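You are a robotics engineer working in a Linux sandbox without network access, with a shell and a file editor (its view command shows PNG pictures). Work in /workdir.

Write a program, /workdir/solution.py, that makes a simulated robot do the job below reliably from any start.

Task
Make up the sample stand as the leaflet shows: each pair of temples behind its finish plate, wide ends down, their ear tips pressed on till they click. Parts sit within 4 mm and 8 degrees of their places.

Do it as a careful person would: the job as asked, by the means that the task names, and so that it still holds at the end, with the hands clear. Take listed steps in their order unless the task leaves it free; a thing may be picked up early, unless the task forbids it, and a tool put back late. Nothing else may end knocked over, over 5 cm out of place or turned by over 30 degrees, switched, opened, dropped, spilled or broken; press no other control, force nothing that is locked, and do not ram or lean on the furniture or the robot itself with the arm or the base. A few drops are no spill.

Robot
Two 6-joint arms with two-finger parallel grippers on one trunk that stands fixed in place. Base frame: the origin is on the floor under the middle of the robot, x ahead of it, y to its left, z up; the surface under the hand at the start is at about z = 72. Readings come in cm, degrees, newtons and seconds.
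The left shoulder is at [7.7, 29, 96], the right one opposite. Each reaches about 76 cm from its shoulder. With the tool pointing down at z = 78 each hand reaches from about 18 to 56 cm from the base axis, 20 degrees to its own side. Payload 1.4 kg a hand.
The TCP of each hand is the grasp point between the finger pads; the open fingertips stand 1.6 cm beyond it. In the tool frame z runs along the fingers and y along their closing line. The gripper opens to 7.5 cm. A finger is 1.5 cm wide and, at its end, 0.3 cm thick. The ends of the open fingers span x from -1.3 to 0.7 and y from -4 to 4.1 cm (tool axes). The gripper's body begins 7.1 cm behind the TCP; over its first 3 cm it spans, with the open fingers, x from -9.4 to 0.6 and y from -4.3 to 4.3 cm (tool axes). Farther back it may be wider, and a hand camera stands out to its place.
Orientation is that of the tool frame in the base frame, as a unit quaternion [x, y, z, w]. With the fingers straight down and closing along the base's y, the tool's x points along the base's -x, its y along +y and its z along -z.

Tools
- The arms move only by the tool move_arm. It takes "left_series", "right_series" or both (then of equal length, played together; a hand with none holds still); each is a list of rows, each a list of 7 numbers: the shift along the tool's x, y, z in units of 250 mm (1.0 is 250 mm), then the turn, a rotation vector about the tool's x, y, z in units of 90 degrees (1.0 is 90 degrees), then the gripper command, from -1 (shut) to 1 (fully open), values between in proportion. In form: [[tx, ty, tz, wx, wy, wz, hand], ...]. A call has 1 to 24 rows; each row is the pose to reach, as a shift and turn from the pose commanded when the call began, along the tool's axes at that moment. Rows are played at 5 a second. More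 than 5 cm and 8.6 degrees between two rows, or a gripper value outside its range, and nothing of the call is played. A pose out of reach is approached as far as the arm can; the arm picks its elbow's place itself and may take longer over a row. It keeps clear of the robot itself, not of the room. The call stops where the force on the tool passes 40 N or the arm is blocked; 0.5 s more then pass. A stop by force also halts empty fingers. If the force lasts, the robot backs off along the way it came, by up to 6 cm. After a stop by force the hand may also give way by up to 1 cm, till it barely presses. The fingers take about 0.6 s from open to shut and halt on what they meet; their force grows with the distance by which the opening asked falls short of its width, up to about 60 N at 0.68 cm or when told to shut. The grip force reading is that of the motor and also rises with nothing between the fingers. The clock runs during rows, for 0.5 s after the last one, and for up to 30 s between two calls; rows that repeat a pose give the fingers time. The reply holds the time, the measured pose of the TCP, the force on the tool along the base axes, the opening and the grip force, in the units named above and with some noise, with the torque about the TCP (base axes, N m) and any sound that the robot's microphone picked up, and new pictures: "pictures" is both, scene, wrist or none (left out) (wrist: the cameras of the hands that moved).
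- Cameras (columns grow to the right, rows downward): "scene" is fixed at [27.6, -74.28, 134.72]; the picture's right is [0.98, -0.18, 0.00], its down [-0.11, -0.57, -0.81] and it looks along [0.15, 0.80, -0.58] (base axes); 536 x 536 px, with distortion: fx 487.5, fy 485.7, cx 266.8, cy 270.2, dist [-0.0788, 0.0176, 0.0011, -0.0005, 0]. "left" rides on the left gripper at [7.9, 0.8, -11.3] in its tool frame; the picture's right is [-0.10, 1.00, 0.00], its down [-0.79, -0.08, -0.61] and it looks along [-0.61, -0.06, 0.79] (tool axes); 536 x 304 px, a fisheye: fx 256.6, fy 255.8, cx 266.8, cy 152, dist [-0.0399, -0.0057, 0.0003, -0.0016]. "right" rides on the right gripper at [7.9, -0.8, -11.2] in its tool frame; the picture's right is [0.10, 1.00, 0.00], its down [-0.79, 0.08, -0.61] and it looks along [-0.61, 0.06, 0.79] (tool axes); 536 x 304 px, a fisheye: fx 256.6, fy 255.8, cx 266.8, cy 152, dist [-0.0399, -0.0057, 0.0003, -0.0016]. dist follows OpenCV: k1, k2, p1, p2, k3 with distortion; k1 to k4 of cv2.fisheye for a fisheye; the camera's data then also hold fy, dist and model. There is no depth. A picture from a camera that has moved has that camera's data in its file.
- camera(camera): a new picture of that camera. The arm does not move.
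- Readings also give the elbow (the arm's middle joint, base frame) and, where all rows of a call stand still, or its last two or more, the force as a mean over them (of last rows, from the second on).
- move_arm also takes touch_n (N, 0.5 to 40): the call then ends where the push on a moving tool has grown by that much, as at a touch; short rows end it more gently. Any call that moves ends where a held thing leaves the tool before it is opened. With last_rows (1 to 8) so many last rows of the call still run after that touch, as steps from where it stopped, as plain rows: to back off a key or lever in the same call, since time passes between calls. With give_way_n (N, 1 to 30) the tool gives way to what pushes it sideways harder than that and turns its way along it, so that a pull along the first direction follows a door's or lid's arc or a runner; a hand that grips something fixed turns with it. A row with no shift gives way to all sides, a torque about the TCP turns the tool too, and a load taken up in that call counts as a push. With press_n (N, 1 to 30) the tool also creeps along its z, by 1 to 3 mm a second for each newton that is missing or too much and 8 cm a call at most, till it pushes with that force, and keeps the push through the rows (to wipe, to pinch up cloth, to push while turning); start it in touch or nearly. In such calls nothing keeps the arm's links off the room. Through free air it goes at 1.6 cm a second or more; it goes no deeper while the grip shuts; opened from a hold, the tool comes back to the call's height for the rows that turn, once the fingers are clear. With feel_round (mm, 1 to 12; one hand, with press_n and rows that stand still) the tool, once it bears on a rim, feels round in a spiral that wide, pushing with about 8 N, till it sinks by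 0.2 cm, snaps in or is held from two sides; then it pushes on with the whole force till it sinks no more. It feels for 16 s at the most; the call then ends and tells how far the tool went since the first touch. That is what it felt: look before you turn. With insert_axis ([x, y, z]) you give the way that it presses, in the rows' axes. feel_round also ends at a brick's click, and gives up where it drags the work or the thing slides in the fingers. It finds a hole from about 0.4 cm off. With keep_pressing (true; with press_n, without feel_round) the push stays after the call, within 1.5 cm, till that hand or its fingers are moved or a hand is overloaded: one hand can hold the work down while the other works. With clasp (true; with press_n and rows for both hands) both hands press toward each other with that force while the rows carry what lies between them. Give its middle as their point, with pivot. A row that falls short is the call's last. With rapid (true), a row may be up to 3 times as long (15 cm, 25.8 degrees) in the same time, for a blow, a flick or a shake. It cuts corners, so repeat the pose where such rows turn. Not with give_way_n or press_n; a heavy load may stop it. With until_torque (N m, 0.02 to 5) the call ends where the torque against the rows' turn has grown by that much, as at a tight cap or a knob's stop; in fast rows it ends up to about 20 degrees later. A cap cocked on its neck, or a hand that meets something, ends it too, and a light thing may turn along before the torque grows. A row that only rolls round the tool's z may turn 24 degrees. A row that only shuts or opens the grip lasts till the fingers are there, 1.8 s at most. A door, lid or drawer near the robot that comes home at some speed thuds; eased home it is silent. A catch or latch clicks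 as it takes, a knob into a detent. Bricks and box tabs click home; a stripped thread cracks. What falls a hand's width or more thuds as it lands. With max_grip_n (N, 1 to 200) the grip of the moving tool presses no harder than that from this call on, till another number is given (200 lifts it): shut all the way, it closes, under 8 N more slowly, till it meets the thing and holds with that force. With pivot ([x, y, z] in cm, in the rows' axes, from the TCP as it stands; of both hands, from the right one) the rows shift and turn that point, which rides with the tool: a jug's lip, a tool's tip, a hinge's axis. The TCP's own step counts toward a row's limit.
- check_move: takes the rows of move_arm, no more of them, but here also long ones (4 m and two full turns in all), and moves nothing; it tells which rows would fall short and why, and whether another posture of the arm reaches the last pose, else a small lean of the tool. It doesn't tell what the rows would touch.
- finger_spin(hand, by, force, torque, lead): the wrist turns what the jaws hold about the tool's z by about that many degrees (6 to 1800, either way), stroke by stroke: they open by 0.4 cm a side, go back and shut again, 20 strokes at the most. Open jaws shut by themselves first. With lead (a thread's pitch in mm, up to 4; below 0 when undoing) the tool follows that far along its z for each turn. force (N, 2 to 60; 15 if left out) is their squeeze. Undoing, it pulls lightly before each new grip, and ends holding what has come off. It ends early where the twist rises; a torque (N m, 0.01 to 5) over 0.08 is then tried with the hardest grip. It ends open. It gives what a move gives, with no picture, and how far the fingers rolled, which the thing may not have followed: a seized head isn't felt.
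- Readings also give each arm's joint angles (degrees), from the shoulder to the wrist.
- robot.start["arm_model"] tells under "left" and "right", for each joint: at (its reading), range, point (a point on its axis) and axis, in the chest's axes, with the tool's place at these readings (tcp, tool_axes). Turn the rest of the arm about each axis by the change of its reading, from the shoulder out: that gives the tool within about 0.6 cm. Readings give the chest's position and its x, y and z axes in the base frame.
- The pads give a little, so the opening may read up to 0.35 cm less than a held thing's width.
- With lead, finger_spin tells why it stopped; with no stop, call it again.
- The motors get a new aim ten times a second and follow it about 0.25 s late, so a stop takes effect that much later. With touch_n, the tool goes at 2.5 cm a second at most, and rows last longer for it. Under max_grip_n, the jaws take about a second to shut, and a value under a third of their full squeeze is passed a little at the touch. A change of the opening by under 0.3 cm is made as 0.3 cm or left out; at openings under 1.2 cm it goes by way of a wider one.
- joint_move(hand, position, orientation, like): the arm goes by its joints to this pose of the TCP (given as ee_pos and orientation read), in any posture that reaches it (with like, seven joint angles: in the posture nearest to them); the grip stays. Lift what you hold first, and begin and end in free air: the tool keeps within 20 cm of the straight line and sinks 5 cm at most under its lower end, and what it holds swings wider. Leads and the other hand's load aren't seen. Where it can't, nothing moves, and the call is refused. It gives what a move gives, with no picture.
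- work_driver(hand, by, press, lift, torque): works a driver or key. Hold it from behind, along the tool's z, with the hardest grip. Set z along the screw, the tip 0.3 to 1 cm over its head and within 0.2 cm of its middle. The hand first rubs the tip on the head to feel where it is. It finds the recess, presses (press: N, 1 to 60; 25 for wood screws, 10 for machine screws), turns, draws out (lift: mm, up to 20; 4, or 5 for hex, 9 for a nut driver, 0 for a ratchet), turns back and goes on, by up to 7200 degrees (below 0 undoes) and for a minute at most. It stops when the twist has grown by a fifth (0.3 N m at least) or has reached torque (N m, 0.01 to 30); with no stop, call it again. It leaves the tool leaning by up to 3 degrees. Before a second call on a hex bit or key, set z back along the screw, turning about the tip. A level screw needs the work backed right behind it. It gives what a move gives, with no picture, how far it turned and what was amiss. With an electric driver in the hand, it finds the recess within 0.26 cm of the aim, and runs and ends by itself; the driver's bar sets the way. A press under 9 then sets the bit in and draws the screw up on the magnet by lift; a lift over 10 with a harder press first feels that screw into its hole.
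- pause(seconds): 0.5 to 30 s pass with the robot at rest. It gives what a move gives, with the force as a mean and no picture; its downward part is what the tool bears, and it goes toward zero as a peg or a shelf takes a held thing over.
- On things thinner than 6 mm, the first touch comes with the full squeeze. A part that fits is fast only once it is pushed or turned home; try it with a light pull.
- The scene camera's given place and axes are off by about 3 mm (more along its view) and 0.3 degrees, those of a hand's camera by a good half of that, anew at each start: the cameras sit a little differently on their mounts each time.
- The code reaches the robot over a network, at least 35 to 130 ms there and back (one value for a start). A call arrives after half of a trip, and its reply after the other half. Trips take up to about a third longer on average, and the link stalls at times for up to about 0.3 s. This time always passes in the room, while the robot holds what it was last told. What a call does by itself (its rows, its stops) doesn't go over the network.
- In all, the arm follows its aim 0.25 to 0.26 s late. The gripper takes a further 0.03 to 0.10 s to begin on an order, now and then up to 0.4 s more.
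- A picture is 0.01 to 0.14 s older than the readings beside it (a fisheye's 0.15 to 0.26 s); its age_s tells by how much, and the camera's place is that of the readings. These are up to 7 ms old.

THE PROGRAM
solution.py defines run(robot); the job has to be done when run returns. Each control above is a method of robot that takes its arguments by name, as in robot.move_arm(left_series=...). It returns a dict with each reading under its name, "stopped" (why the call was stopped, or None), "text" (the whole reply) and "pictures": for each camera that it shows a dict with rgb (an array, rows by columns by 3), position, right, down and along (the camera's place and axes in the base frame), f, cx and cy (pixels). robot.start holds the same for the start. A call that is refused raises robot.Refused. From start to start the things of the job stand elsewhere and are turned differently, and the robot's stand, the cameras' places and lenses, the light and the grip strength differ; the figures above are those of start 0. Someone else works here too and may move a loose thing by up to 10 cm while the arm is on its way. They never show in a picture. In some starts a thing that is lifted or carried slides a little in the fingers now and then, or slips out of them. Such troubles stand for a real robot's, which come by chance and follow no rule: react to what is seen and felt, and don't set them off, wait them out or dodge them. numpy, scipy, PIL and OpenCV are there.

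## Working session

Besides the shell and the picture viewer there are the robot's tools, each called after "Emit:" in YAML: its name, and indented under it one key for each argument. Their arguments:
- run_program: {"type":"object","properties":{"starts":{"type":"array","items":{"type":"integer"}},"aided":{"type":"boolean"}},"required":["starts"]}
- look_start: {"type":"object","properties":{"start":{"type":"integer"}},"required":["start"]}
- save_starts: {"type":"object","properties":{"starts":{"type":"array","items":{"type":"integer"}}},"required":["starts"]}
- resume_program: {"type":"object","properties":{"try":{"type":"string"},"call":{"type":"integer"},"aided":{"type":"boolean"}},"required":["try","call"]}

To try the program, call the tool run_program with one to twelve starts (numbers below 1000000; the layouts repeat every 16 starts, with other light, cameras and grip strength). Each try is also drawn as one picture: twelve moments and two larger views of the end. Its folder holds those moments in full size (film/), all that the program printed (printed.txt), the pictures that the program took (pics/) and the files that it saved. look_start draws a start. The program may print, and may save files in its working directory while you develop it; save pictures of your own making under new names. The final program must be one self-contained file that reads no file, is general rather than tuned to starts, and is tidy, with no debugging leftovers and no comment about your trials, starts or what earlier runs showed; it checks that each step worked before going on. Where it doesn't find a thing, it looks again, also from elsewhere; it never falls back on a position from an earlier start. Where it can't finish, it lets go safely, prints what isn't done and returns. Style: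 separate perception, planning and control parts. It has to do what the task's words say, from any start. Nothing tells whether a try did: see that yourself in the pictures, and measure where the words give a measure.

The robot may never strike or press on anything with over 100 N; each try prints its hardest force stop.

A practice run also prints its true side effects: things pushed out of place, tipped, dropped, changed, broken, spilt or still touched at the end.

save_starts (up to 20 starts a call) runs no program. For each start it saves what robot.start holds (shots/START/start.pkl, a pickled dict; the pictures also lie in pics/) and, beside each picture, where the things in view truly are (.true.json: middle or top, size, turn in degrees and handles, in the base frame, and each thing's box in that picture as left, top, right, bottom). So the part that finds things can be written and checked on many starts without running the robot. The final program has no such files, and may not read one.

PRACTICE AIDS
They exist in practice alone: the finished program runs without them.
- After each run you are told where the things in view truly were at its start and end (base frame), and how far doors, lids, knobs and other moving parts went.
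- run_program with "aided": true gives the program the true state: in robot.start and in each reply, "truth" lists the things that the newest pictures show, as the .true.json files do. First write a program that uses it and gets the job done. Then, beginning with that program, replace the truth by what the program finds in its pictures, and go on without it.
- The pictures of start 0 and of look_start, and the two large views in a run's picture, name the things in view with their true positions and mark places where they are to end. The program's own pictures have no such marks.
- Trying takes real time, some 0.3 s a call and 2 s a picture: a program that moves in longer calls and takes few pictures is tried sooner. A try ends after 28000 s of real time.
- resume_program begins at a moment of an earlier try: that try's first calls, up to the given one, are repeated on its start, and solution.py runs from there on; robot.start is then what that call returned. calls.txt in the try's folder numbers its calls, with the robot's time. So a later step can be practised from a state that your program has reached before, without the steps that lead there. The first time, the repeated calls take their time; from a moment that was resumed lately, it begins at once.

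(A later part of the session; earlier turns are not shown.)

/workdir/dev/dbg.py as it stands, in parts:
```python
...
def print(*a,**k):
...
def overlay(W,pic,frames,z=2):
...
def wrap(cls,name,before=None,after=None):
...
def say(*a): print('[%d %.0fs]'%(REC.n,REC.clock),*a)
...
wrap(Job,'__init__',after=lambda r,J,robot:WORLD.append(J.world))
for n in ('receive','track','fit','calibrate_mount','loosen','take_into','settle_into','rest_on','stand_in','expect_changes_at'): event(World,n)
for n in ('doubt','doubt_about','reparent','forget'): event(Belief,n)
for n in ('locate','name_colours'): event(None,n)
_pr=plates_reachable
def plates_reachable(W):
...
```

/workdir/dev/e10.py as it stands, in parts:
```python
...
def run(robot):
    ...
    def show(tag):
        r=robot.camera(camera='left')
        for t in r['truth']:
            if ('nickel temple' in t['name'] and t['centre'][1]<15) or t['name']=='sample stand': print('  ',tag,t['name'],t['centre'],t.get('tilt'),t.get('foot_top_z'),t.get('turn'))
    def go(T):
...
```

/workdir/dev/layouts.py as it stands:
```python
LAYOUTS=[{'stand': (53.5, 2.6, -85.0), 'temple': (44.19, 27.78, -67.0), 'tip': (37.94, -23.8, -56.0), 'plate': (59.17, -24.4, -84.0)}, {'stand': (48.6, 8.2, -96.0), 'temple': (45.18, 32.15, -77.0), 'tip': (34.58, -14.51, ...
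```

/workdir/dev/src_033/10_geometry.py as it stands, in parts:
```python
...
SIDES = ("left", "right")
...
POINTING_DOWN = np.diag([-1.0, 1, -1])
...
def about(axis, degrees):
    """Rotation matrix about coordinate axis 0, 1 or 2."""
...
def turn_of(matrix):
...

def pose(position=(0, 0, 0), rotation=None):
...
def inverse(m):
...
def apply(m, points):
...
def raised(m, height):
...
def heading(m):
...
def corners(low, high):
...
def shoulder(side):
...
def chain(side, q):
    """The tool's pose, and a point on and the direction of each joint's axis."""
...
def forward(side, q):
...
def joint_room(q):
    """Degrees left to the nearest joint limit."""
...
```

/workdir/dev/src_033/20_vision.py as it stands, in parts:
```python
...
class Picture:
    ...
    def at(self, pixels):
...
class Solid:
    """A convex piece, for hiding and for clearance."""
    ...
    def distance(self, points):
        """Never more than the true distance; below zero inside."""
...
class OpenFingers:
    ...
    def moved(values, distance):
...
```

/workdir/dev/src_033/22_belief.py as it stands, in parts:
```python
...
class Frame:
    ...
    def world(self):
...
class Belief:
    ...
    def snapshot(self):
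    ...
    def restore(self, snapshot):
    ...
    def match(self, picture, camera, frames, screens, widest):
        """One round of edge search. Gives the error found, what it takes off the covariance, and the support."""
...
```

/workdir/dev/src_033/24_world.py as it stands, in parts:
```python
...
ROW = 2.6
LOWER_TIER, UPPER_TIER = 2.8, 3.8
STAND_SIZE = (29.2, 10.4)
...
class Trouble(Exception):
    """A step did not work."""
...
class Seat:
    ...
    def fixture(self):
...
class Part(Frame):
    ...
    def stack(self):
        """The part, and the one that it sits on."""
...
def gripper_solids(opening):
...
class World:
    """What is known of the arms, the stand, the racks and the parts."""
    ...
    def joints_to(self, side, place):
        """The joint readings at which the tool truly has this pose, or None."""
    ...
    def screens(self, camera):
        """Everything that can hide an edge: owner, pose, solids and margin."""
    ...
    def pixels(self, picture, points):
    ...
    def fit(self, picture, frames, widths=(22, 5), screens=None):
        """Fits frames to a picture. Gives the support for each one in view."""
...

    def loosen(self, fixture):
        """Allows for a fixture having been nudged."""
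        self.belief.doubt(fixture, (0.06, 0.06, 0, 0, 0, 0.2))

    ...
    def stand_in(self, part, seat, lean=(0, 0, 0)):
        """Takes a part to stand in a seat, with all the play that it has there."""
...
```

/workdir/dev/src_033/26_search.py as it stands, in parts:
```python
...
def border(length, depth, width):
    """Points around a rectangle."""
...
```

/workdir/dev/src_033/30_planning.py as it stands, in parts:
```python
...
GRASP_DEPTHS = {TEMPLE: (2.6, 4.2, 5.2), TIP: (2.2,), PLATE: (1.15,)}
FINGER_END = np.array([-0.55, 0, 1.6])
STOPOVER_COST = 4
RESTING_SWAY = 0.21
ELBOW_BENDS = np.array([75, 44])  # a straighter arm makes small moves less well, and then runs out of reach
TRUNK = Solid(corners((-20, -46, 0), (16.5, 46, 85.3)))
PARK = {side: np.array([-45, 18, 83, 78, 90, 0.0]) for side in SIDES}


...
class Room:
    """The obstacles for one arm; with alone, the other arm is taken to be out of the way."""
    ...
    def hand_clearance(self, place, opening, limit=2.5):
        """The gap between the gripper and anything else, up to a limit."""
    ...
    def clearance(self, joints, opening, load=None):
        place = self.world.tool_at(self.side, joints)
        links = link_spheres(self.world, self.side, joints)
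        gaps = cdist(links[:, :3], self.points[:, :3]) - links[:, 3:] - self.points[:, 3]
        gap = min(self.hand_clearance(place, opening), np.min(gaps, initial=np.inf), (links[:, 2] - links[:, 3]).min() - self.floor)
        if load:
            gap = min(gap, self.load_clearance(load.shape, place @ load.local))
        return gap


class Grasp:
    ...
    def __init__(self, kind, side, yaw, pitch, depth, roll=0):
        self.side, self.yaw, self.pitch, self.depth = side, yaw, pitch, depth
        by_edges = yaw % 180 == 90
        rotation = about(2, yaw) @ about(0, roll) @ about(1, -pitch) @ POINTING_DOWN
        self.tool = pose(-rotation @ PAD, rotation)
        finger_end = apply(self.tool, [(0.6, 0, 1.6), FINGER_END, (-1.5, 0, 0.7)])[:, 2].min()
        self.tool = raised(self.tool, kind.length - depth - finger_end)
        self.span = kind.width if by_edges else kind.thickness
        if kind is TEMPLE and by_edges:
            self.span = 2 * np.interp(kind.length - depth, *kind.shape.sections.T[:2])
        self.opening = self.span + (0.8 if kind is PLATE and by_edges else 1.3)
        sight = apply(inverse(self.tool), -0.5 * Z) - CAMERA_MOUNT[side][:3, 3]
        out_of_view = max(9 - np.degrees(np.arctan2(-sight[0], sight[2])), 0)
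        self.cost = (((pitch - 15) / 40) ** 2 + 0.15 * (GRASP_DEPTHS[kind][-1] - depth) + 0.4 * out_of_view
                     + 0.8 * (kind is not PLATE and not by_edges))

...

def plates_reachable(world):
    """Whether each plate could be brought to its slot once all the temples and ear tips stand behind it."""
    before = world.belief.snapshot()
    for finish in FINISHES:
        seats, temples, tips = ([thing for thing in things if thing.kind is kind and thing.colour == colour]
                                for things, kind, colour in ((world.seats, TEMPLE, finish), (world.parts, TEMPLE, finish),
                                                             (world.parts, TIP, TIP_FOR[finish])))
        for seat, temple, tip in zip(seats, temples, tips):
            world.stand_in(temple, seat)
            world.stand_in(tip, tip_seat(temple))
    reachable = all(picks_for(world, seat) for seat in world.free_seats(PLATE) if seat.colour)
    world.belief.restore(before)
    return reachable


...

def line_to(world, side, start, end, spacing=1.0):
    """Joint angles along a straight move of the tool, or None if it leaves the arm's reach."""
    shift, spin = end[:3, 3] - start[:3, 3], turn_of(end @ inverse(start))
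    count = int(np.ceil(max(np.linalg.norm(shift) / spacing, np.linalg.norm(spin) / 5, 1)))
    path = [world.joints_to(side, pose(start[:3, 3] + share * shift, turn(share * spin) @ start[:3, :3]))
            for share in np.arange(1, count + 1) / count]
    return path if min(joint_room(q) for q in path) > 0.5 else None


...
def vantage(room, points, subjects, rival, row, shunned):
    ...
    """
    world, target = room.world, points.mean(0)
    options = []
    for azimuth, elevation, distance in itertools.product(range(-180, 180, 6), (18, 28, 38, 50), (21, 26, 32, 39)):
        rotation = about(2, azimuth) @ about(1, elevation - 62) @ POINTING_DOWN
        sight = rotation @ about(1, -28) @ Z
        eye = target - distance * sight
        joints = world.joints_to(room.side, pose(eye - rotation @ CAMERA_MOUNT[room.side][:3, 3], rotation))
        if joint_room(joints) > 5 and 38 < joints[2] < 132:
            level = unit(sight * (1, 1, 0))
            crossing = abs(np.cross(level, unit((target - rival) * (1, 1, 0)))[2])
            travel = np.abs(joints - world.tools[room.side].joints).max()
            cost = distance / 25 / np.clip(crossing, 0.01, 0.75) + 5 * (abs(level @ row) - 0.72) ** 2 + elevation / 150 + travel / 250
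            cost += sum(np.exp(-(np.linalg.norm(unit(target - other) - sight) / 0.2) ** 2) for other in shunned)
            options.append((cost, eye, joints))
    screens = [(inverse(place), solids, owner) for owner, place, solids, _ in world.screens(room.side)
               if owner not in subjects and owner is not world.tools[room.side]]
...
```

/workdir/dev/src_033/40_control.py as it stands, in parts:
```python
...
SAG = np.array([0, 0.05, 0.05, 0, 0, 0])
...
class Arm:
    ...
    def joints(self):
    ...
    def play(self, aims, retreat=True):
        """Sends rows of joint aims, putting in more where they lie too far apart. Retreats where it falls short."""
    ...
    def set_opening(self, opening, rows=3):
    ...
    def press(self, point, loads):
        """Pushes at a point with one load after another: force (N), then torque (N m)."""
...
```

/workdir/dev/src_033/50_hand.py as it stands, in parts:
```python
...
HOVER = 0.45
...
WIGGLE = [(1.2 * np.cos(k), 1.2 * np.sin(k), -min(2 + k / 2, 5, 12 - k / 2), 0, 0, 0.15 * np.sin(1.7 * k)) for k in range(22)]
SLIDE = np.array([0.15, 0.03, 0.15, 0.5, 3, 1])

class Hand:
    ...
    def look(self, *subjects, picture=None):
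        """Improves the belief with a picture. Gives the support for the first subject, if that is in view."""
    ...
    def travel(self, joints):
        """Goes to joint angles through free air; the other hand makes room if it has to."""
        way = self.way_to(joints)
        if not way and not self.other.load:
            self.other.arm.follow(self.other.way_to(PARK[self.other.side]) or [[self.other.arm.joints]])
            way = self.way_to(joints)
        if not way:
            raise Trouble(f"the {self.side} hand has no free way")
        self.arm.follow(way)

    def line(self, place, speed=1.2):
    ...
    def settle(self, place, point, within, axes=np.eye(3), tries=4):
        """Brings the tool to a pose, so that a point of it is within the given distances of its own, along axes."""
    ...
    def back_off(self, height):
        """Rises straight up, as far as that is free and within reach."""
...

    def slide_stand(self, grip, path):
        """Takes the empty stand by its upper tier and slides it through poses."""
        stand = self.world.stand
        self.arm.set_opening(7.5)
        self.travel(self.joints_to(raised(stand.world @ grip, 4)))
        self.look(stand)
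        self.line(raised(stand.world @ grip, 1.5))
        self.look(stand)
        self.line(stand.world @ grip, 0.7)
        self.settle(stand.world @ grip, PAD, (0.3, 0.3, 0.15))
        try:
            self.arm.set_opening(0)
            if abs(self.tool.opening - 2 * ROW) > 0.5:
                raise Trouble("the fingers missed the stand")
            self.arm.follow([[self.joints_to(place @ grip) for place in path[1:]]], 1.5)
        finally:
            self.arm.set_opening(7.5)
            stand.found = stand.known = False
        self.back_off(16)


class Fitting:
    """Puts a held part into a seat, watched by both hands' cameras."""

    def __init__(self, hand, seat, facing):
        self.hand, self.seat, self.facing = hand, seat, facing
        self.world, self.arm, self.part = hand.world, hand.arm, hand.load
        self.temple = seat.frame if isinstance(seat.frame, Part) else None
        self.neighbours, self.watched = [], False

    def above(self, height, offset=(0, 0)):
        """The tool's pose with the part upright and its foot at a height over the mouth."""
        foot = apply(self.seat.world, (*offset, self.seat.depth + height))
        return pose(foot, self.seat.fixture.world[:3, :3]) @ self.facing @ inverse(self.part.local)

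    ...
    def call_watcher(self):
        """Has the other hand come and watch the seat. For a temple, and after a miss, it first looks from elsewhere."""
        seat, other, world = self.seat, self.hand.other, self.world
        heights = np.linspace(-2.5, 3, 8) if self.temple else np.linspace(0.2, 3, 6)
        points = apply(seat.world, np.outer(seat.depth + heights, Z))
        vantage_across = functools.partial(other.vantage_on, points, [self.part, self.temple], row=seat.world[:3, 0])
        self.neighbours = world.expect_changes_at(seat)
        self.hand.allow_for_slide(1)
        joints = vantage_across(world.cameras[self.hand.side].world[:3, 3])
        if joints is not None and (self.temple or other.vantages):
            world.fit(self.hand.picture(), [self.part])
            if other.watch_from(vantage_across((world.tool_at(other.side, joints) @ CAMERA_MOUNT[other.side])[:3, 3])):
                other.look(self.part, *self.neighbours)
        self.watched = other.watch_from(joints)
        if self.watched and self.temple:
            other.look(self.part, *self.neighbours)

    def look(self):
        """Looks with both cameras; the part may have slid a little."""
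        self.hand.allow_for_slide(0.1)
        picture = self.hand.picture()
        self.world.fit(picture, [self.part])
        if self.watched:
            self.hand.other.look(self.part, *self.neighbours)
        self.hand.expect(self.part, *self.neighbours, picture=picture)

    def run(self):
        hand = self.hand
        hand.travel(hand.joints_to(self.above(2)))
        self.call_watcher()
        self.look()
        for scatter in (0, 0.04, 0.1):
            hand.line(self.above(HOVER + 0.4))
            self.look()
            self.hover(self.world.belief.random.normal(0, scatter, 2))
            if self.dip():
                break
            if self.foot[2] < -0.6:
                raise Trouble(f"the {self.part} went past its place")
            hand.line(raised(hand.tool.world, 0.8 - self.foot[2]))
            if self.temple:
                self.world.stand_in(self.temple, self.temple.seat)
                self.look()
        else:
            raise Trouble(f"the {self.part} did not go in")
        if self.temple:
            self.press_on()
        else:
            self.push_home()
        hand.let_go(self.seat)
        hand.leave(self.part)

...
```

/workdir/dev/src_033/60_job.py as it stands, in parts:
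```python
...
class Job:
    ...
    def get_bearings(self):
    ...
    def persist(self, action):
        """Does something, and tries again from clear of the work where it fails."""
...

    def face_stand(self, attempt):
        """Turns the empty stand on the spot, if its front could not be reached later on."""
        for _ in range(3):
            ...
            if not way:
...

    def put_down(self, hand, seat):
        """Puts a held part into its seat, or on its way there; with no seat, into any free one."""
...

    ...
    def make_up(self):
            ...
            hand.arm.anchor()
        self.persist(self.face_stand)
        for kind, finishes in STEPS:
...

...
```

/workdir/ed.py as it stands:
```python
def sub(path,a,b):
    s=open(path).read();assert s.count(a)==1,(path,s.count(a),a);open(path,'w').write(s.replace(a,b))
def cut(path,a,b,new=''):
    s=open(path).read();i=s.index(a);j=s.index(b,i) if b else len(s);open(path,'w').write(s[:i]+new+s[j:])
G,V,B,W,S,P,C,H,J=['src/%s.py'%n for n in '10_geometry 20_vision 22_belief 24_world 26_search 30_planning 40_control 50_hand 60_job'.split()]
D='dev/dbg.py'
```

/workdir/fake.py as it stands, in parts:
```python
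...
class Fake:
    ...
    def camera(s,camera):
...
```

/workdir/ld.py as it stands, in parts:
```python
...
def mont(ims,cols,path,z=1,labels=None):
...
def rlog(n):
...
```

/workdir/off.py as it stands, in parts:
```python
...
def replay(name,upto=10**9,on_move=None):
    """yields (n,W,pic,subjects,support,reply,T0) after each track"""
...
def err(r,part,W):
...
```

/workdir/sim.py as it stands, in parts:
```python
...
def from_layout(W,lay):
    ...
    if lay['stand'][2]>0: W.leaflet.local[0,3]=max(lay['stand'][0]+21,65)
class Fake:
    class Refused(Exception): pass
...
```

```bash
cd /workdir && cat > t65.py <<'E'
"""zoom overlays around the held part, offline: t65.py RUN n,n"""
from off import *
name=sys.argv[1];N=[int(x) for x in sys.argv[2].split(',')];ims=[];lab=[]
for n,W,pic,subj,r,last,T0 in replay(name,max(N)):
    if n in N and subj:
        p=subj[0];c=W.pixels(pic,p.world[None,:3,3])[0];z=5;h,w=pic.rgb.shape[:2]
        im=overlay(W,pic,list(subj),z);cx,cy=((w-1-c[0])*z,(h-1-c[1])*z)
        im=np.pad(im,((300,300),(300,300),(0,0)));ims.append(np.ascontiguousarray(im[int(cy)+80:int(cy)+560,int(cx)+140:int(cx)+460]));lab.append('%d%s'%(n,pic.name[0]))
        if len(subj)>1:
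            e=err(last,subj[1],W);print(n,pic.name,subj[1],None if e is None else (10*e@W.stand.world[:3,:3]).round(1),turn_of(subj[1].local).round(1),[(t['name'],t['tilt']) for t in last['truth'] if 'nickel temple' in t['name']])
mont(ims,5,'a.png',1,lab)
E
timeout 550 python t65.py 033_start72 703,705,707,710,717,720
```

```text
703 left nickel temple [-0.   0.5  0.1] [2.8 0.1 0. ] [('nickel temple', 3), ('nickel temple', 2)]
705 left nickel temple [-0.1  0.5  0.1] [2.8 0.2 0. ] [('nickel temple', 3), ('nickel temple', 2)]
707 left nickel temple [-0.1  0.4  0.1] [2.7 0.2 0. ] [('nickel temple', 3), ('nickel temple', 2)]
707 right nickel temple [0.1 0.3 0. ] [ 2.5 -0.  -0. ] [('nickel temple', 3), ('nickel temple', 2)]
710 left nickel temple [0.3 2.3 0. ] [ 2.5 -0.  -0. ] [('nickel temple', 0), ('nickel temple', 2)]
710 right nickel temple [-0.1  2.1  0. ] [2.3 0.3 0. ] [('nickel temple', 0), ('nickel temple', 2)]
717 left nickel temple [-0.   1.9  0. ] [2.1 0.2 0. ] [('nickel temple', 0), ('nickel temple', 2)]
717 right nickel temple [-0.   1.9  0. ] [2.1 0.2 0. ] [('nickel temple', 0), ('nickel temple', 2)]
720 left nickel temple [ 0.1 -0.8 -0. ] [-0.9  0.1  0. ] [('nickel temple', 0), ('nickel temple', 2)]
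720 right nickel temple [ 0.1 -0.8 -0. ] [-0.9  0.2  0. ] [('nickel temple', 0), ('nickel temple', 2)]
```

View /workdir/v/a.png

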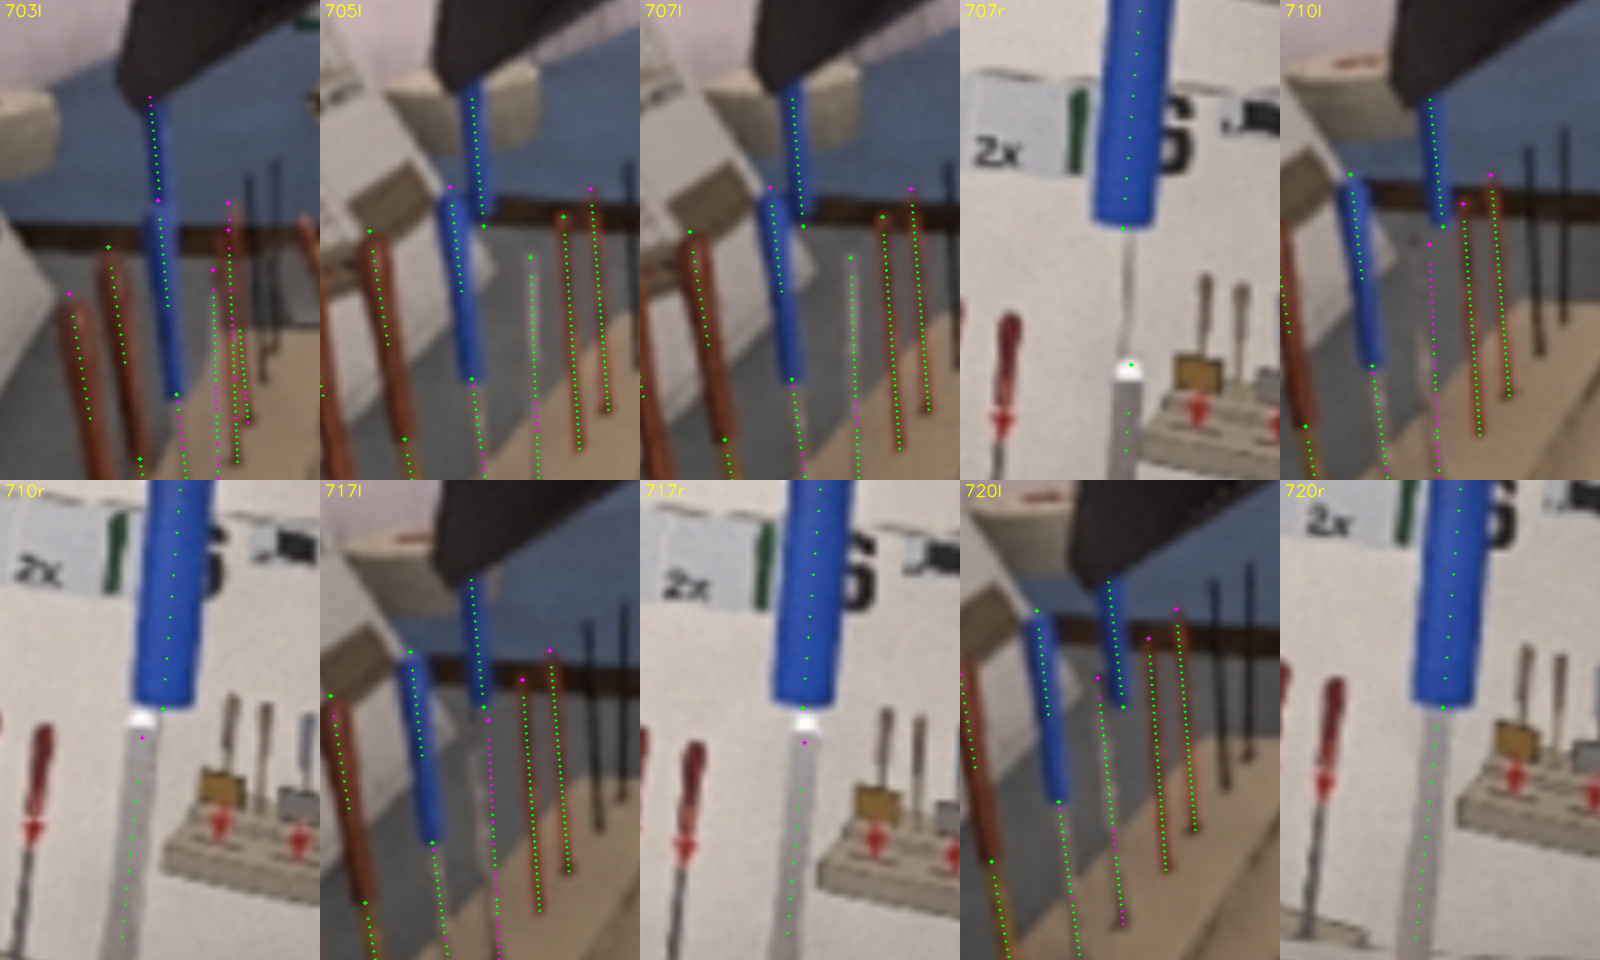

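```bash
cd /workdir && cat t53.py; python t53.py 033_start86 033_start72 033_start95 033_start103 033_start85 2>&1 | cut -c1-330; grep -B12 -m1 "fell short" runs/033_start86/dev.txt | cut -c1-120; echo; grep -A14 "PLACE nickel plate" runs/033_start95/dev.txt | grep -vE "^  [0-9]" | cut -c1-150 | head -24
```

```text
from ld import *
import sys
for name in sys.argv[1:]:
    n=-1;k=0
    for e in rlog(name):
        if e['call']=='event': continue
        n+=1;r=e['r']
        if r.get('stopped') or 'out of reach' in r.get('text',''):
            side='left' if 'left_series' in e['kw'] else 'right'
            t=r['text'];i=max(t.find('out of reach')-120,0)
            k+=1
            if k<=3: print(name[-2:],n,side,len(e['kw'].get(side+'_series',[])),np.array(r[side+'_joint angles']),np.array(r[side+'_ee_pos']),'w',r[side+'_grip_width'],'|',r['stopped'] or t[i:i+260].replace('\n',' '))
86 594 left 15 [ 95.7  -3.3   0.  113.4  79.3 126.5  87.2] [10.2   7.94 96.54] w 7.49 | rip_force: 0.0 left_joint angles: [95.7, -3.3, 0.0, 113.4, 79.3, 126.5, 87.2] left_elbow: [5.9, 29.5, 122.39] left hand out of reach, approached as far as the arm can: row 9 (row 9: the arm would meet the robot's body; short by 1.6 cm and 5.0
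86 605 left 18 [ 33.6 -45.7   0.  128.9  85.1  73.6 -51.2] [12.66 23.86 98.93] w 7.49 | _force: 0.0 left_joint angles: [33.6, -45.7, 0.0, 128.9, 85.1, 73.6, -51.2] left_elbow: [-8.11, 39.4, 114.42] left hand out of reach, approached as far as the arm can: row 13 (row 13: the arm would meet the robot's body; short by 1.2 cm and 3
86 617 left 18 [ 94.1 -16.7   0.  115.7  85.3 120.7  77.1] [ 9.59 12.91 99.65] w 7.49 | stopped in row 8 (left hand): the arm was blocked (forearm on the robot's body); the commanded pose is now the measured one
03 1212 left 3 [ 26.8  57.6   0.   52.1  25.7  70.4 -70.5] [63.7  -1.02 89.12] w 1.14 | stopped in row 3 (left hand): the held thing left the tool; the commanded pose is now the measured one
03 1512 left 3 [ 12.7  53.5   0.   57.9  35.7  53.4 -82.4] [63.5  10.47 88.39] w 1.04 | stopped in row 3 (left hand): the held thing left the tool; the commanded pose is now the measured one
85 1102 right 3 [ 13.1  60.4   0.   47.8  33.3  51.  -78.1] [66.47 -8.65 88.5 ] w 0.92 | stopped in row 3 (right hand): the held thing left the tool; the commanded pose is now the measured one
85 1218 left 3 [ 13.4  63.5   0.   51.8  16.9  41.8 -53.3] [66.13  5.35 86.61] w 1.39 | stopped in row 2 (left hand): the held thing left the tool; the commanded pose is now the measured one
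85 1277 left 3 [  9.1  57.1   0.   56.3  29.6  51.9 -64.2] [65.41 13.27 86.69] w 1.19 | stopped in row 3 (left hand): the held thing left the tool; the commanded pose is now the measured one
   heard snap call 571
  575 r sta 69,65/226 tem 35,37/65 | mv [ 0.6 -0.8 -0.7] 91/13 31/22 T-e [-33.2   5.   -3.5] tilt 3(0) z 81.6
[575 928s] placed [0.59 0.73 0.08] cpu 164
[575 928s] PICK red ear tip right hand, yaw 90, pitch 16, depth 2.2
  578 r sta 64,63/281 tem 55,52/163 ear 81,78/115 pla 69,59/100 | mv [0.5 1.8 0.5] 87/17 87/17 86/17 
  580 r sta 65,63/284 tem 53,47/174 ear 82,79/105 pla 65,55/105 | mv [ 0.1 -0.3  0.2] 92/17 92/17 93/17 
  582 r sta 60,59/236 tem 50,43/178 ear 78,74/145 pla 54,45/47 | mv [ 0.5 -1.2 -0.1] 75/17 75/17 94/17 
  584 r sta 61,59/239 tem 52,48/163 ear 79,75/139 pla 63,55/56 | mv [ 0.2 -0.4 -0.3] 87/17 
  587 r sta 64,62/290 tem 53,51/166 ear 83,79/116 pla 69,60/100 | mv [ 0.4 -0.1  0.1] 87/22 
[587 949s] picked w 0.89 off [ 0.   -0.11  0.15] [ 1.6  -2.6  -0.66]
[587 949s] PLACE red ear tip stand [0.   0.   7.95] red
  592 l sta 70,69/497 tem 76,69/110 ear 43,36/166 pla 34,32/101 | mv [0.1 0.6 3.2] 94/14 67/34 69/34 
Trying again: the left arm fell short

[961 1440s] PLACE nickel plate stand [-3.6 -2.6  2. ] nickel
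Trying again: the right hand does not reach that far
[975 1468s] PLACE nickel plate stand [-3.6 -2.6  2. ] nickel
Trying again: the right hand does not reach that far
[1002 1504s] PLACE nickel plate stand [-3.6 -2.6  2. ] nickel
Trying again: the right hand does not reach that far
[1015 1524s] PLACE nickel plate stand [-3.6 -2.6  2. ] nickel
Trying again: the right hand does not reach that far
Trying again: the left hand has no free way
Trying again: the left hand has no free way
Trying again: the left hand has no free way
Trying again: the left hand has no free way
Giving up: too many attempts failed
Not done: nickel plate, copper plate, black plate, the final check
Trying again: the left hand has no free way
Trying again: the left hand has no free way
```

```bash
cd /workdir && cat > t66.py <<'E'
from off import *
R=[]
for name in sys.argv[1:]:
    for e in rlog(name):
        if e['call']=='event': continue
        r=e['r']
        for h in SIDES:
            if h+'_series' in e['kw']:
                q=np.delete(r[h+'_joint angles'],2);T,P,_=chain(h,q);b=apply(forward(h,q),np.vstack([s.points for s in gripper_solids(7.5)]))
                R.append([int(name.split('start')[1]),bool(r['stopped']) and 'body' in r['stopped'] or 'out of reach' in r['text'],b[:,0].min(),abs(b[b[:,0].argmin(),1]),P[4][0],abs(P[4][1]),P[4][2],*q[:3]])
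R=np.array(R,float);np.set_printoptions(precision=0,suppress=True,linewidth=200)
R=R[np.unique(R.round(-0)[:,2:5],axis=0,return_index=True)[1]]
print('run bad handx |y| wristx y z q1 q2 q3');print(R[np.argsort(R[:,4])[:22]]);print(R[np.argsort(R[:,8])[:6]])
E
timeout 550 python t66.py 033_start86 033_start106 033_start17 033_start107 032_start91 032_start89 032_start90 027_start70
```

```text
run bad handx |y| wristx y z q1 q2 q3
[[ 86.   1.  -6.   7.   4.   6. 112.  96.  -3. 113.]
 [ 86.   1.  -6.  13.   4.  11. 113.  96. -17. 122.]
 [ 86.   0.  -5.  13.   4.  11. 118.  95. -17. 112.]
 [ 86.   1.  -6.  13.   5.  11. 116.  94. -17. 116.]
 [ 86.   0.  -3.  20.   6.  16. 114.  88. -35. 132.]
 [ 86.   0.  -3.  31.   7.  25. 116.  75. -53. 130.]
 [ 70.   0.   0.   0.   8.   1. 107.  86.   8. 115.]
 [ 86.   0.   0.  24.   8.  15. 121.  81. -27. 111.]
 [ 70.   0.   1.  19.   9.  15. 106.  80. -35. 150.]
 [ 86.   0.   1.  24.   9.  16. 117.  77. -32. 122.]
 [ 86.   0.   2.  26.  10.  17. 116.  71. -36. 126.]
 [ 70.   1.   3.  25.  11.  20. 114.  64. -48. 138.]
 [ 70.   0.   4.  24.  11.  20. 118.  63. -45. 128.]
 [ 70.   0.   4.   0.  12.   3. 107.  79.  15. 104.]
 [ 90.   0.   4.  13.  12.  15. 109.  67. -29. 140.]
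 [ 86.   1.   6.  26.  13.  25. 116.  34. -46. 129.]
 [ 86.   0.   9.  29.  13.  26. 121.  27. -44. 116.]
 [ 90.   0.   9.  20.  14.  22. 132.  44. -33.  90.]
 [ 86.   0.   5.   9.  15.  10. 127.  66. -13.  88.]
 [ 70.   0.   6.   3.  16.   4. 107.  69.  -1. 124.]
 [ 86.   0.   6.   6.  16.   7. 107.  66.  -6. 130.]
 [ 70.   0.   8.  23.  17.  20. 127.  42. -26.  97.]]
[[ 86.   0.  -3.  31.   7.  25. 116.  75. -53. 130.]
 [ 70.   1.   3.  25.  11.  20. 114.  64. -48. 138.]
 [ 86.   1.   6.  26.  13.  25. 116.  34. -46. 129.]
 [ 70.   0.   4.  24.  11.  20. 118.  63. -45. 128.]
 [ 86.   0.   9.  29.  13.  26. 121.  27. -44. 116.]
 [ 86.   0.  12.  36.  19.  28. 114.  11. -37. 131.]]
```

```bash
cd /workdir && sed -n '1,60p' src/10_geometry.py && grep -n "class Solid" -A32 src/20_vision.py src/10_geometry.py | cut -d- -f3- | head -50 && grep -n "def heading\|def joint_room\|def shoulder\|def raised" -A5 src/10_geometry.py
```

```text
"""Makes up the sample stand: temples, then ear tips, then finish plates.

Lengths are in cm, angles in degrees, poses are 4 x 4 matrices in the base frame.
"""
import contextlib
import functools
import itertools

import cv2
import numpy as np
from scipy.optimize import linear_sum_assignment
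from scipy.spatial import ConvexHull
from scipy.spatial.distance import cdist
from scipy.spatial.transform import Rotation

# ======================================================================================
# Geometry and kinematics
# ======================================================================================

X, Y, Z = np.eye(3)
SIDES = ("left", "right")
OTHER = {"left": "right", "right": "left"}
MIRROR = {"left": -1, "right": 1}
JOINT_RANGE = np.array([[-148, 173], [-88, 118], [24, 175], [-88, 88], [2, 178], [-118, 118]], float)
UPPER_ARM = 26.4
FOREARM = np.array([24.5, 0, 6.0])
WRIST_LINK = 7.4
WRIST_TO_TCP = np.array([-4.4, 0, -16.63])
POINTING_DOWN = np.diag([-1.0, 1, -1])


def unit(v):
    return v / (np.linalg.norm(v, axis=-1, keepdims=True) + 1e-12)


def about(axis, degrees):
    """Rotation matrix about coordinate axis 0, 1 or 2."""
    c, s = np.cos(np.radians(degrees)), np.sin(np.radians(degrees))
    i, j = (axis + 1) % 3, (axis + 2) % 3
    m = np.eye(3)
    m[i, i], m[i, j], m[j, i], m[j, j] = c, -s, s, c
    return m


def turn(vector):
    return cv2.Rodrigues(np.radians(np.asarray(vector, float)))[0]


def turn_of(matrix):
    return Rotation.from_matrix(matrix[:3, :3]).as_rotvec(degrees=True)


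def pose(position=(0, 0, 0), rotation=None):
    m = np.eye(4)
    m[:3, 3] = position
    if rotation is not None:
        m[:3, :3] = rotation
    return m


src/20_vision.py:73:class Solid:
    """A convex piece, for hiding and for clearance."""

    def __init__(self, points):
        hull = ConvexHull(points)
        self.points = hull.points[hull.vertices]
        self.planes = np.unique(hull.equations.round(5), axis=0)
        self.filling = np.array([(a + b) / 2 for a, b in itertools.combinations_with_replacement(self.points, 2)])

    def distance(self, points):
        """Never more than the true distance; below zero inside."""
        return (points @ self.planes[:, :3].T + self.planes[:, 3]).max(-1)

    def hides(self, eye, points, margin):
        start = self.planes[:, :3] @ eye + self.planes[:, 3] - margin
        slope = (points - eye) @ self.planes[:, :3].T
        crossing = -start / np.where(np.abs(slope) < 1e-9, 1e-9, slope)
        enters = np.where(slope < 0, crossing, 0).max(1)
        leaves = np.where(slope >= 0, crossing, 1).min(1)
        return np.maximum(enters, 0) < np.minimum(leaves, 1)


class Prism:
    """A y-z outline (counter-clockwise) drawn along x. Its pieces are the corners of each convex part."""

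    def __init__(self, outline, length, pieces=None, spacing=0.35, padding=0):
        ring = np.array([(0, y, z) for y, z in outline], float)
        normals = unit(np.cross(np.roll(ring, -1, 0) - ring, X))
        half = X * length / 2
        self.solids = [Solid(np.vstack([ring[piece] - half, ring[piece] + half])) for piece in pieces or [slice(None)]]
        lines, surface = [], []
        for i, (a, b) in enumerate(zip(ring, np.roll(ring, -1, 0))):
            lines += [(a - half, a + half, normals[i - 1], normals[i]),
72:def raised(m, height):
73-    return pose(height * Z) @ m
74-
75-
76:def heading(m):
77-    return np.degrees(np.arctan2(m[1, 0], m[0, 0]))
78-
79-
80-def corners(low, high):
81-    return np.array(list(itertools.product(*zip(low, high))), float)
--
84:def shoulder(side):
85-    return np.array([6, -30.0 * MIRROR[side], 96])
86-
87-
88-def chain(side, q):
89-    """The tool's pose, and a point on and the direction of each joint's axis."""
--
138:def joint_room(q):
139-    """Degrees left to the nearest joint limit."""
140-    return -np.inf if q is None else min((q - JOINT_RANGE[:, 0]).min(), (JOINT_RANGE[:, 1] - q).min())
141-
142-
143-def gripper_pieces(opening):
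```

```bash
cd /workdir && cat > /tmp/e.py <<'E'
from ed import *
sub(G,'from scipy.optimize import','from scipy.ndimage import grey_erosion\nfrom scipy.optimize import')
cut(P,'def plates_reachable(world):','def line_to(','''def stand_survey(world, rotation, spots):
    """For the stand turned one way and set on each spot: its gap to other things, and how awkward it is to work at."""
    outline = spots[..., None, :] + border(*np.subtract(STAND_SIZE, 1), 0.5)[::12] @ rotation[:, :2].T
    gaps = [solid.distance(apply(back, outline + Z)).min(-1) for fixture in world.fixtures[1:] if fixture.found
            for solid, back in [(fixture.shape.solids[0], inverse(fixture.world))]]
    slots = spots[..., None, :] + np.array([seat.local[:3, 3] for seat in world.seats if seat.colour]) @ rotation.T
    reach = np.min([np.linalg.norm((slots - shoulder(side))[..., :2], axis=-1) for side in SIDES], 0).max(-1)
    askew = np.degrees(np.arccos(np.clip(rotation[0, 1], -1, 1)))
    return np.min(gaps, 0), (np.maximum(reach - 52, 0) / 3) ** 2 + (np.maximum(42 - slots[..., 0].min(-1), 0) / 2) ** 2 + (askew / 15) ** 2


def stand_path(world):
    """Poses through which to slide the empty stand to where it is handier; None if little would be gained."""
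    start, shifts = world.stand.world, np.arange(-16, 17)
    spots = start[:3, 3] + np.stack(np.meshgrid(shifts, shifts, [0], indexing="ij"), -1)[:, :, 0]
    rotations = [start[:3, :3] @ about(2, angle) for angle in range(-200, 201, 5)]
    gap, awkward = np.stack([stand_survey(world, rotation, spots) for rotation in rotations], 1)
    origin = tuple(np.array(gap.shape) // 2)
    toll = np.where(gap < min(gap[origin], 1.1), np.inf, np.maximum(3 - gap, 0) ** 2)
    steps = np.linalg.norm(np.indices((3, 3, 3)) - 1, axis=0)
    effort = np.full(gap.shape, np.inf)
    effort[origin] = 0
    for _ in range(60):
        effort = np.minimum(effort, grey_erosion(effort, structure=-steps, mode="nearest") + toll)
    cells = [np.unravel_index(np.argmin(awkward + 0.4 * toll + 0.03 * effort), gap.shape)]
    if awkward[origin] - awkward[cells[0]] < 5:
        return None
    effort = np.pad(effort, 1, constant_values=np.inf)
    while cells[-1] != origin:
        around = effort[tuple(slice(index, index + 3) for index in cells[-1])] + np.where(steps, steps, np.inf)
        cells.append(tuple(np.add(cells[-1], np.unravel_index(np.argmin(around), around.shape)) - 1))
    return [pose(spots[x, y], rotations[angle]) for angle, x, y in cells[::-1]]


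class StandGrip:
    """How a hand holds the empty stand: across its upper tier, or by the bridge between its middle plate slots."""

    def __init__(self, side, yaw, pitch, x):
        by_bridge = yaw == 90
        rotation = about(2, yaw) @ about(1, -pitch) @ POINTING_DOWN
        corner = (x, -ROW, LOWER_TIER - 0.3) if by_bridge else (x, ROW, LOWER_TIER)
        self.side, self.tool = side, pose(corner - rotation @ FINGER_CORNER, rotation)
        self.span = BRIDGE if by_bridge else 2 * ROW
        self.cost = 12 + abs(pitch - 42) / 3 if by_bridge else pitch / 6 + abs(x)


def stand_grip(world, path):
    """The grip with which the stand can be slid farthest along a path, and that stretch of it; or None."""
    options = []
    ways = [*itertools.product((0, 180), (0, 12, 24), (0, -4, 4)), *((90, pitch, 0) for pitch in (30, 36, 42, 48))]
    for side in SIDES:
        room = Room(world, side, [world.stand], alone=True)
        for grip in (StandGrip(side, *way) for way in ways):
            spares = []
            for place in path:
                spare = min(joint_room(world.joints_to(side, raised(place @ grip.tool, height))) for height in (0, 4))
                if spare < 8 or room.hand_clearance(place @ grip.tool, 7.5) < 1:
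                    break
                spares.append(min(spare, 25))
            if len(spares) > 2:
                options.append((3 * len(spares) + min(spares) - grip.cost, grip, path[:len(spares)]))
    return max(options, key=lambda option: option[0])[1:] if options else None


''')
sub(P,'''FINGER_END = np.array([-0.55, 0, 1.6])
''','''FINGER_CORNER = np.array([0.6, 0, 1.6])
BRIDGE = 3.0
''')
sub(P,'[(0.6, 0, 1.6), FINGER_END, (-1.5, 0, 0.7)]','[FINGER_CORNER, (-0.55, 0, 1.6), (-1.5, 0, 0.7)]')
sub(P,'''TRUNK = Solid(corners((-20, -46, 0), (16.5, 46, 85.3)))
''','''TRUNK = Solid(corners((-20, -46, 0), (16.5, 46, 85.3)))
CHEST = Solid(corners((-20, -28, 85), (8, 28, 150)))
''')
sub(P,'''        gap = min(self.hand_clearance(place, opening), np.min(gaps, initial=np.inf), (links[:, 2] - links[:, 3]).min() - self.floor)
''','''        gap = min(self.hand_clearance(place, opening), np.min(gaps, initial=np.inf),
                  (links[:, 2] - links[:, 3]).min() - self.floor, CHEST.distance(links[-1, :3]) - links[-1, 3])
''')
sub(P,'if joint_room(joints) > 5 and 38 < joints[2] < 132:','if joint_room(joints) > 5 and joints[1] > -32 and 38 < joints[2] < 132:')
sub(H,'if not way and not self.other.load:','if not way:')
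cut(H,'    def slide_stand(self','class Fitting:','''    def slide_stand(self, grip, path):
        """Takes hold of the empty stand and slides it through poses."""
        stand, arm = self.world.stand, self.arm
        self.world.focus = stand
        arm.set_opening(7.5)
        self.travel(self.joints_to(raised(stand.world @ grip.tool, 4)))
        for height in (1.6, 1.2):
            self.look(stand)
            self.settle(raised(stand.world @ grip.tool, height), FINGER_CORNER, (0.1, 0.1, 0.4))
        self.line(raised(stand.world @ grip.tool, -0.2), 0.7)
        try:
            arm.press(apply(self.tool.world, FINGER_CORNER), WIGGLE)
            arm.opening = 0
            arm.press(apply(self.tool.world, FINGER_CORNER), [(0, 0, -4, 0, 0, 0)] * 8)
            if abs(self.tool.opening - grip.span) > 0.5:
                raise Trouble("the fingers missed the stand")
            self.drag([place @ grip.tool for place in path[1:] + path[-1:] * 3])
        finally:
            arm.set_opening(7.5)
            stand.found = stand.known = False
        self.back_off(16)

    def drag(self, places):
        """Takes the tool through poses against friction, leading each aim by what the last ones fell short of."""
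        lead = np.zeros(3)
        for place in places:
            aim = pose(place[:3, 3] + (*lead[:2], -0.6), about(2, lead[2]) @ place[:3, :3])
            self.arm.play([self.joints_to(aim) - SAG])
            miss = np.r_[(apply(place, FINGER_CORNER) - apply(self.tool.world, FINGER_CORNER))[:2],
                         turn_of(place @ inverse(self.tool.world))[2]]
            lead = np.clip(lead + 0.5 * miss, -LONGEST_LEAD, LONGEST_LEAD)


''')
sub(H,'''SLIDE = np.array(''','''LONGEST_LEAD = np.array([4, 4, 10])  # shift and turn
SLIDE = np.array(''')
cut(J,'    def face_stand(self','    def put_down(','''    def draw_up_stand(self, attempt):
        """Slides the empty stand to where it is handy, if it stands far off or turned away and can be moved."""
        for _ in range(4 - attempt):
            path = stand_path(self.world)
            way = path and stand_grip(self.world, path)
            if not way:
                return
            self.hands[way[0].side].slide_stand(*way)
            self.get_bearings()

''')
sub(J,'self.persist(self.face_stand)','self.persist(self.draw_up_stand)')
# temple that tips over to another lean
sub(W,'''    def loosen(self, fixture):''','''    def refind(self, picture, temple):
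        """Allows for a standing temple having tipped to another lean, if a picture bears that out clearly better."""
        before = self.belief.snapshot()
        old = self.belief.match(picture, self.cameras[picture.name], [temple], self.screens(picture.name), 3)[2].get(temple)
        if old and old.count >= 12 and old.mean < 0.4:
            self.stand_in(temple, temple.seat)
            new = self.fit(picture, [temple]).get(temple)
            if not new or new.mean < old.mean + 0.14:
                self.belief.restore(before)

    def loosen(self, fixture):''')
sub(H,'''        if self.watched and self.temple:
            other.look(self.part, *self.neighbours)
''','''        if self.watched and self.temple:
            self.watch()

    def watch(self):
        """Looks with the other hand's camera."""
        picture = self.hand.other.picture()
        self.hand.other.look(self.part, *self.neighbours, picture=picture)
        if self.temple:
            self.world.refind(picture, self.temple)
''')
sub(H,'''            self.hand.other.look(self.part, *self.neighbours)
        self.hand.expect''','''            self.watch()
        self.hand.expect''')
sub(H,'''                other.look(self.part, *self.neighbours)
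''','''                self.watch()
''')
sub(H,'hand.line(self.above(HOVER + 0.4))','hand.line(self.above(HOVER + (0.7 if self.temple else 0.4)))')
cut(D,'_pr=plates_reachable','#MODE','''wrap(Hand,'slide_stand',lambda h,g,p:say('SLIDE STAND',h.side,g.span,g.tool[:3,3],len(p),np.r_[p[0][:2,3],heading(p[0])],np.r_[p[-1][:2,3],heading(p[-1])]))
''')
sub(D,"'stand_in','expect_changes_at')","'stand_in','expect_changes_at','refind','forget_places')")
E
PYTHONPATH=. python /tmp/e.py && cat > t67.py <<'E'
import sys;A=sys.argv[1:];sys.argv=sys.argv[:1]
s=open('sim.py').read();exec(s[:s.index('class Fake')])
LEAF={5:(77.7,-3,-80),7:(71.7,11.4,-91),8:(79.5,-9.6,-80),15:(78.9,10.3,-70),6:(67,11.2,-81),10:(65.2,8.5,-88),9:(72,11.8,-86),13:(74.8,21.4,-97)}
ims=[]
for i in map(int,A):
    W=World();from_layout(W,LAYOUTS[i])
    if i in LEAF: W.leaflet.local=pose((*LEAF[i][:2],72),about(2,LEAF[i][2]))
    im=np.full((360,400,3),255,np.uint8);P=lambda p:np.c_[200-5*p[:,1],440-5*p[:,0]].astype(int)
    def draw(f,T,c,w=1): cv2.polylines(im,[cv2.convexHull(P(apply(T,np.vstack([s.points for s in f.shape.solids]))))],True,c,w)
    for f in W.fixtures: draw(f,f.world,(0,0,0),2)
    for k in range(4):
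        t=time.time();p=stand_path(W);t=time.time()-t
        if not p: print(i,'stay %.1fs'%t);break
        w=stand_grip(W,p);print(i,len(p),np.r_[p[-1][:2,3],heading(p[-1])],w and (w[0].side,w[0].span,round(np.degrees(np.arccos(-w[0].tool[2,2]))),len(w[1])))
        if not w: break
        for T in w[1][::3]: draw(W.stand,T,(150,150,255))
        W.stand.local=w[1][-1];draw(W.stand,W.stand.local,(255,0,0),2)
    if k: cv2.putText(im,str(i),(360,20),0,.7,(0,0,0));ims.append(im)
ims+=[0*ims[0]]*(-len(ims)%4);cv2.imwrite('v/a.png',np.vstack([np.hstack(ims[i:i+4]) for i in range(0,len(ims),4)])[...,::-1])
E
timeout 550 python t67.py 5 7 8 15 6 9 10 13 0 1 2 3 4 11 12 14
```

```text
5 15 [ 53.   -1.6 -75. ] ('left', 3.0, 42, 15)
5 stay 2.9s
7 17 [ 53.1  17.8 -99. ] ('left', 3.0, 42, 15)
7 stay 2.9s
8 11 [ 53.2  -1.8 -70. ] ('right', 3.0, 42, 11)
8 stay 2.9s
15 17 [ 47.7   4.1 -93. ] ('left', 3.0, 42, 17)
15 stay 2.9s
6 18 [  54.4    4.5 -112. ] ('left', 5.2, 24, 12)
6 7 [  54.4    4.5 -112. ] ('left', 3.0, 42, 7)
6 stay 3.0s
9 29 [ 45.6  13.2 -88. ] ('left', 5.2, 12, 29)
9 stay 3.0s
10 9 [ 46.1   7.1 -87. ] ('left', 5.2, 12, 9)
10 stay 3.0s
13 stay 3.0s
0 stay 2.9s
1 stay 2.9s
2 stay 2.9s
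3 stay 3.0s
4 stay 3.0s
11 stay 2.8s
12 stay 2.6s
14 stay 2.6s
```

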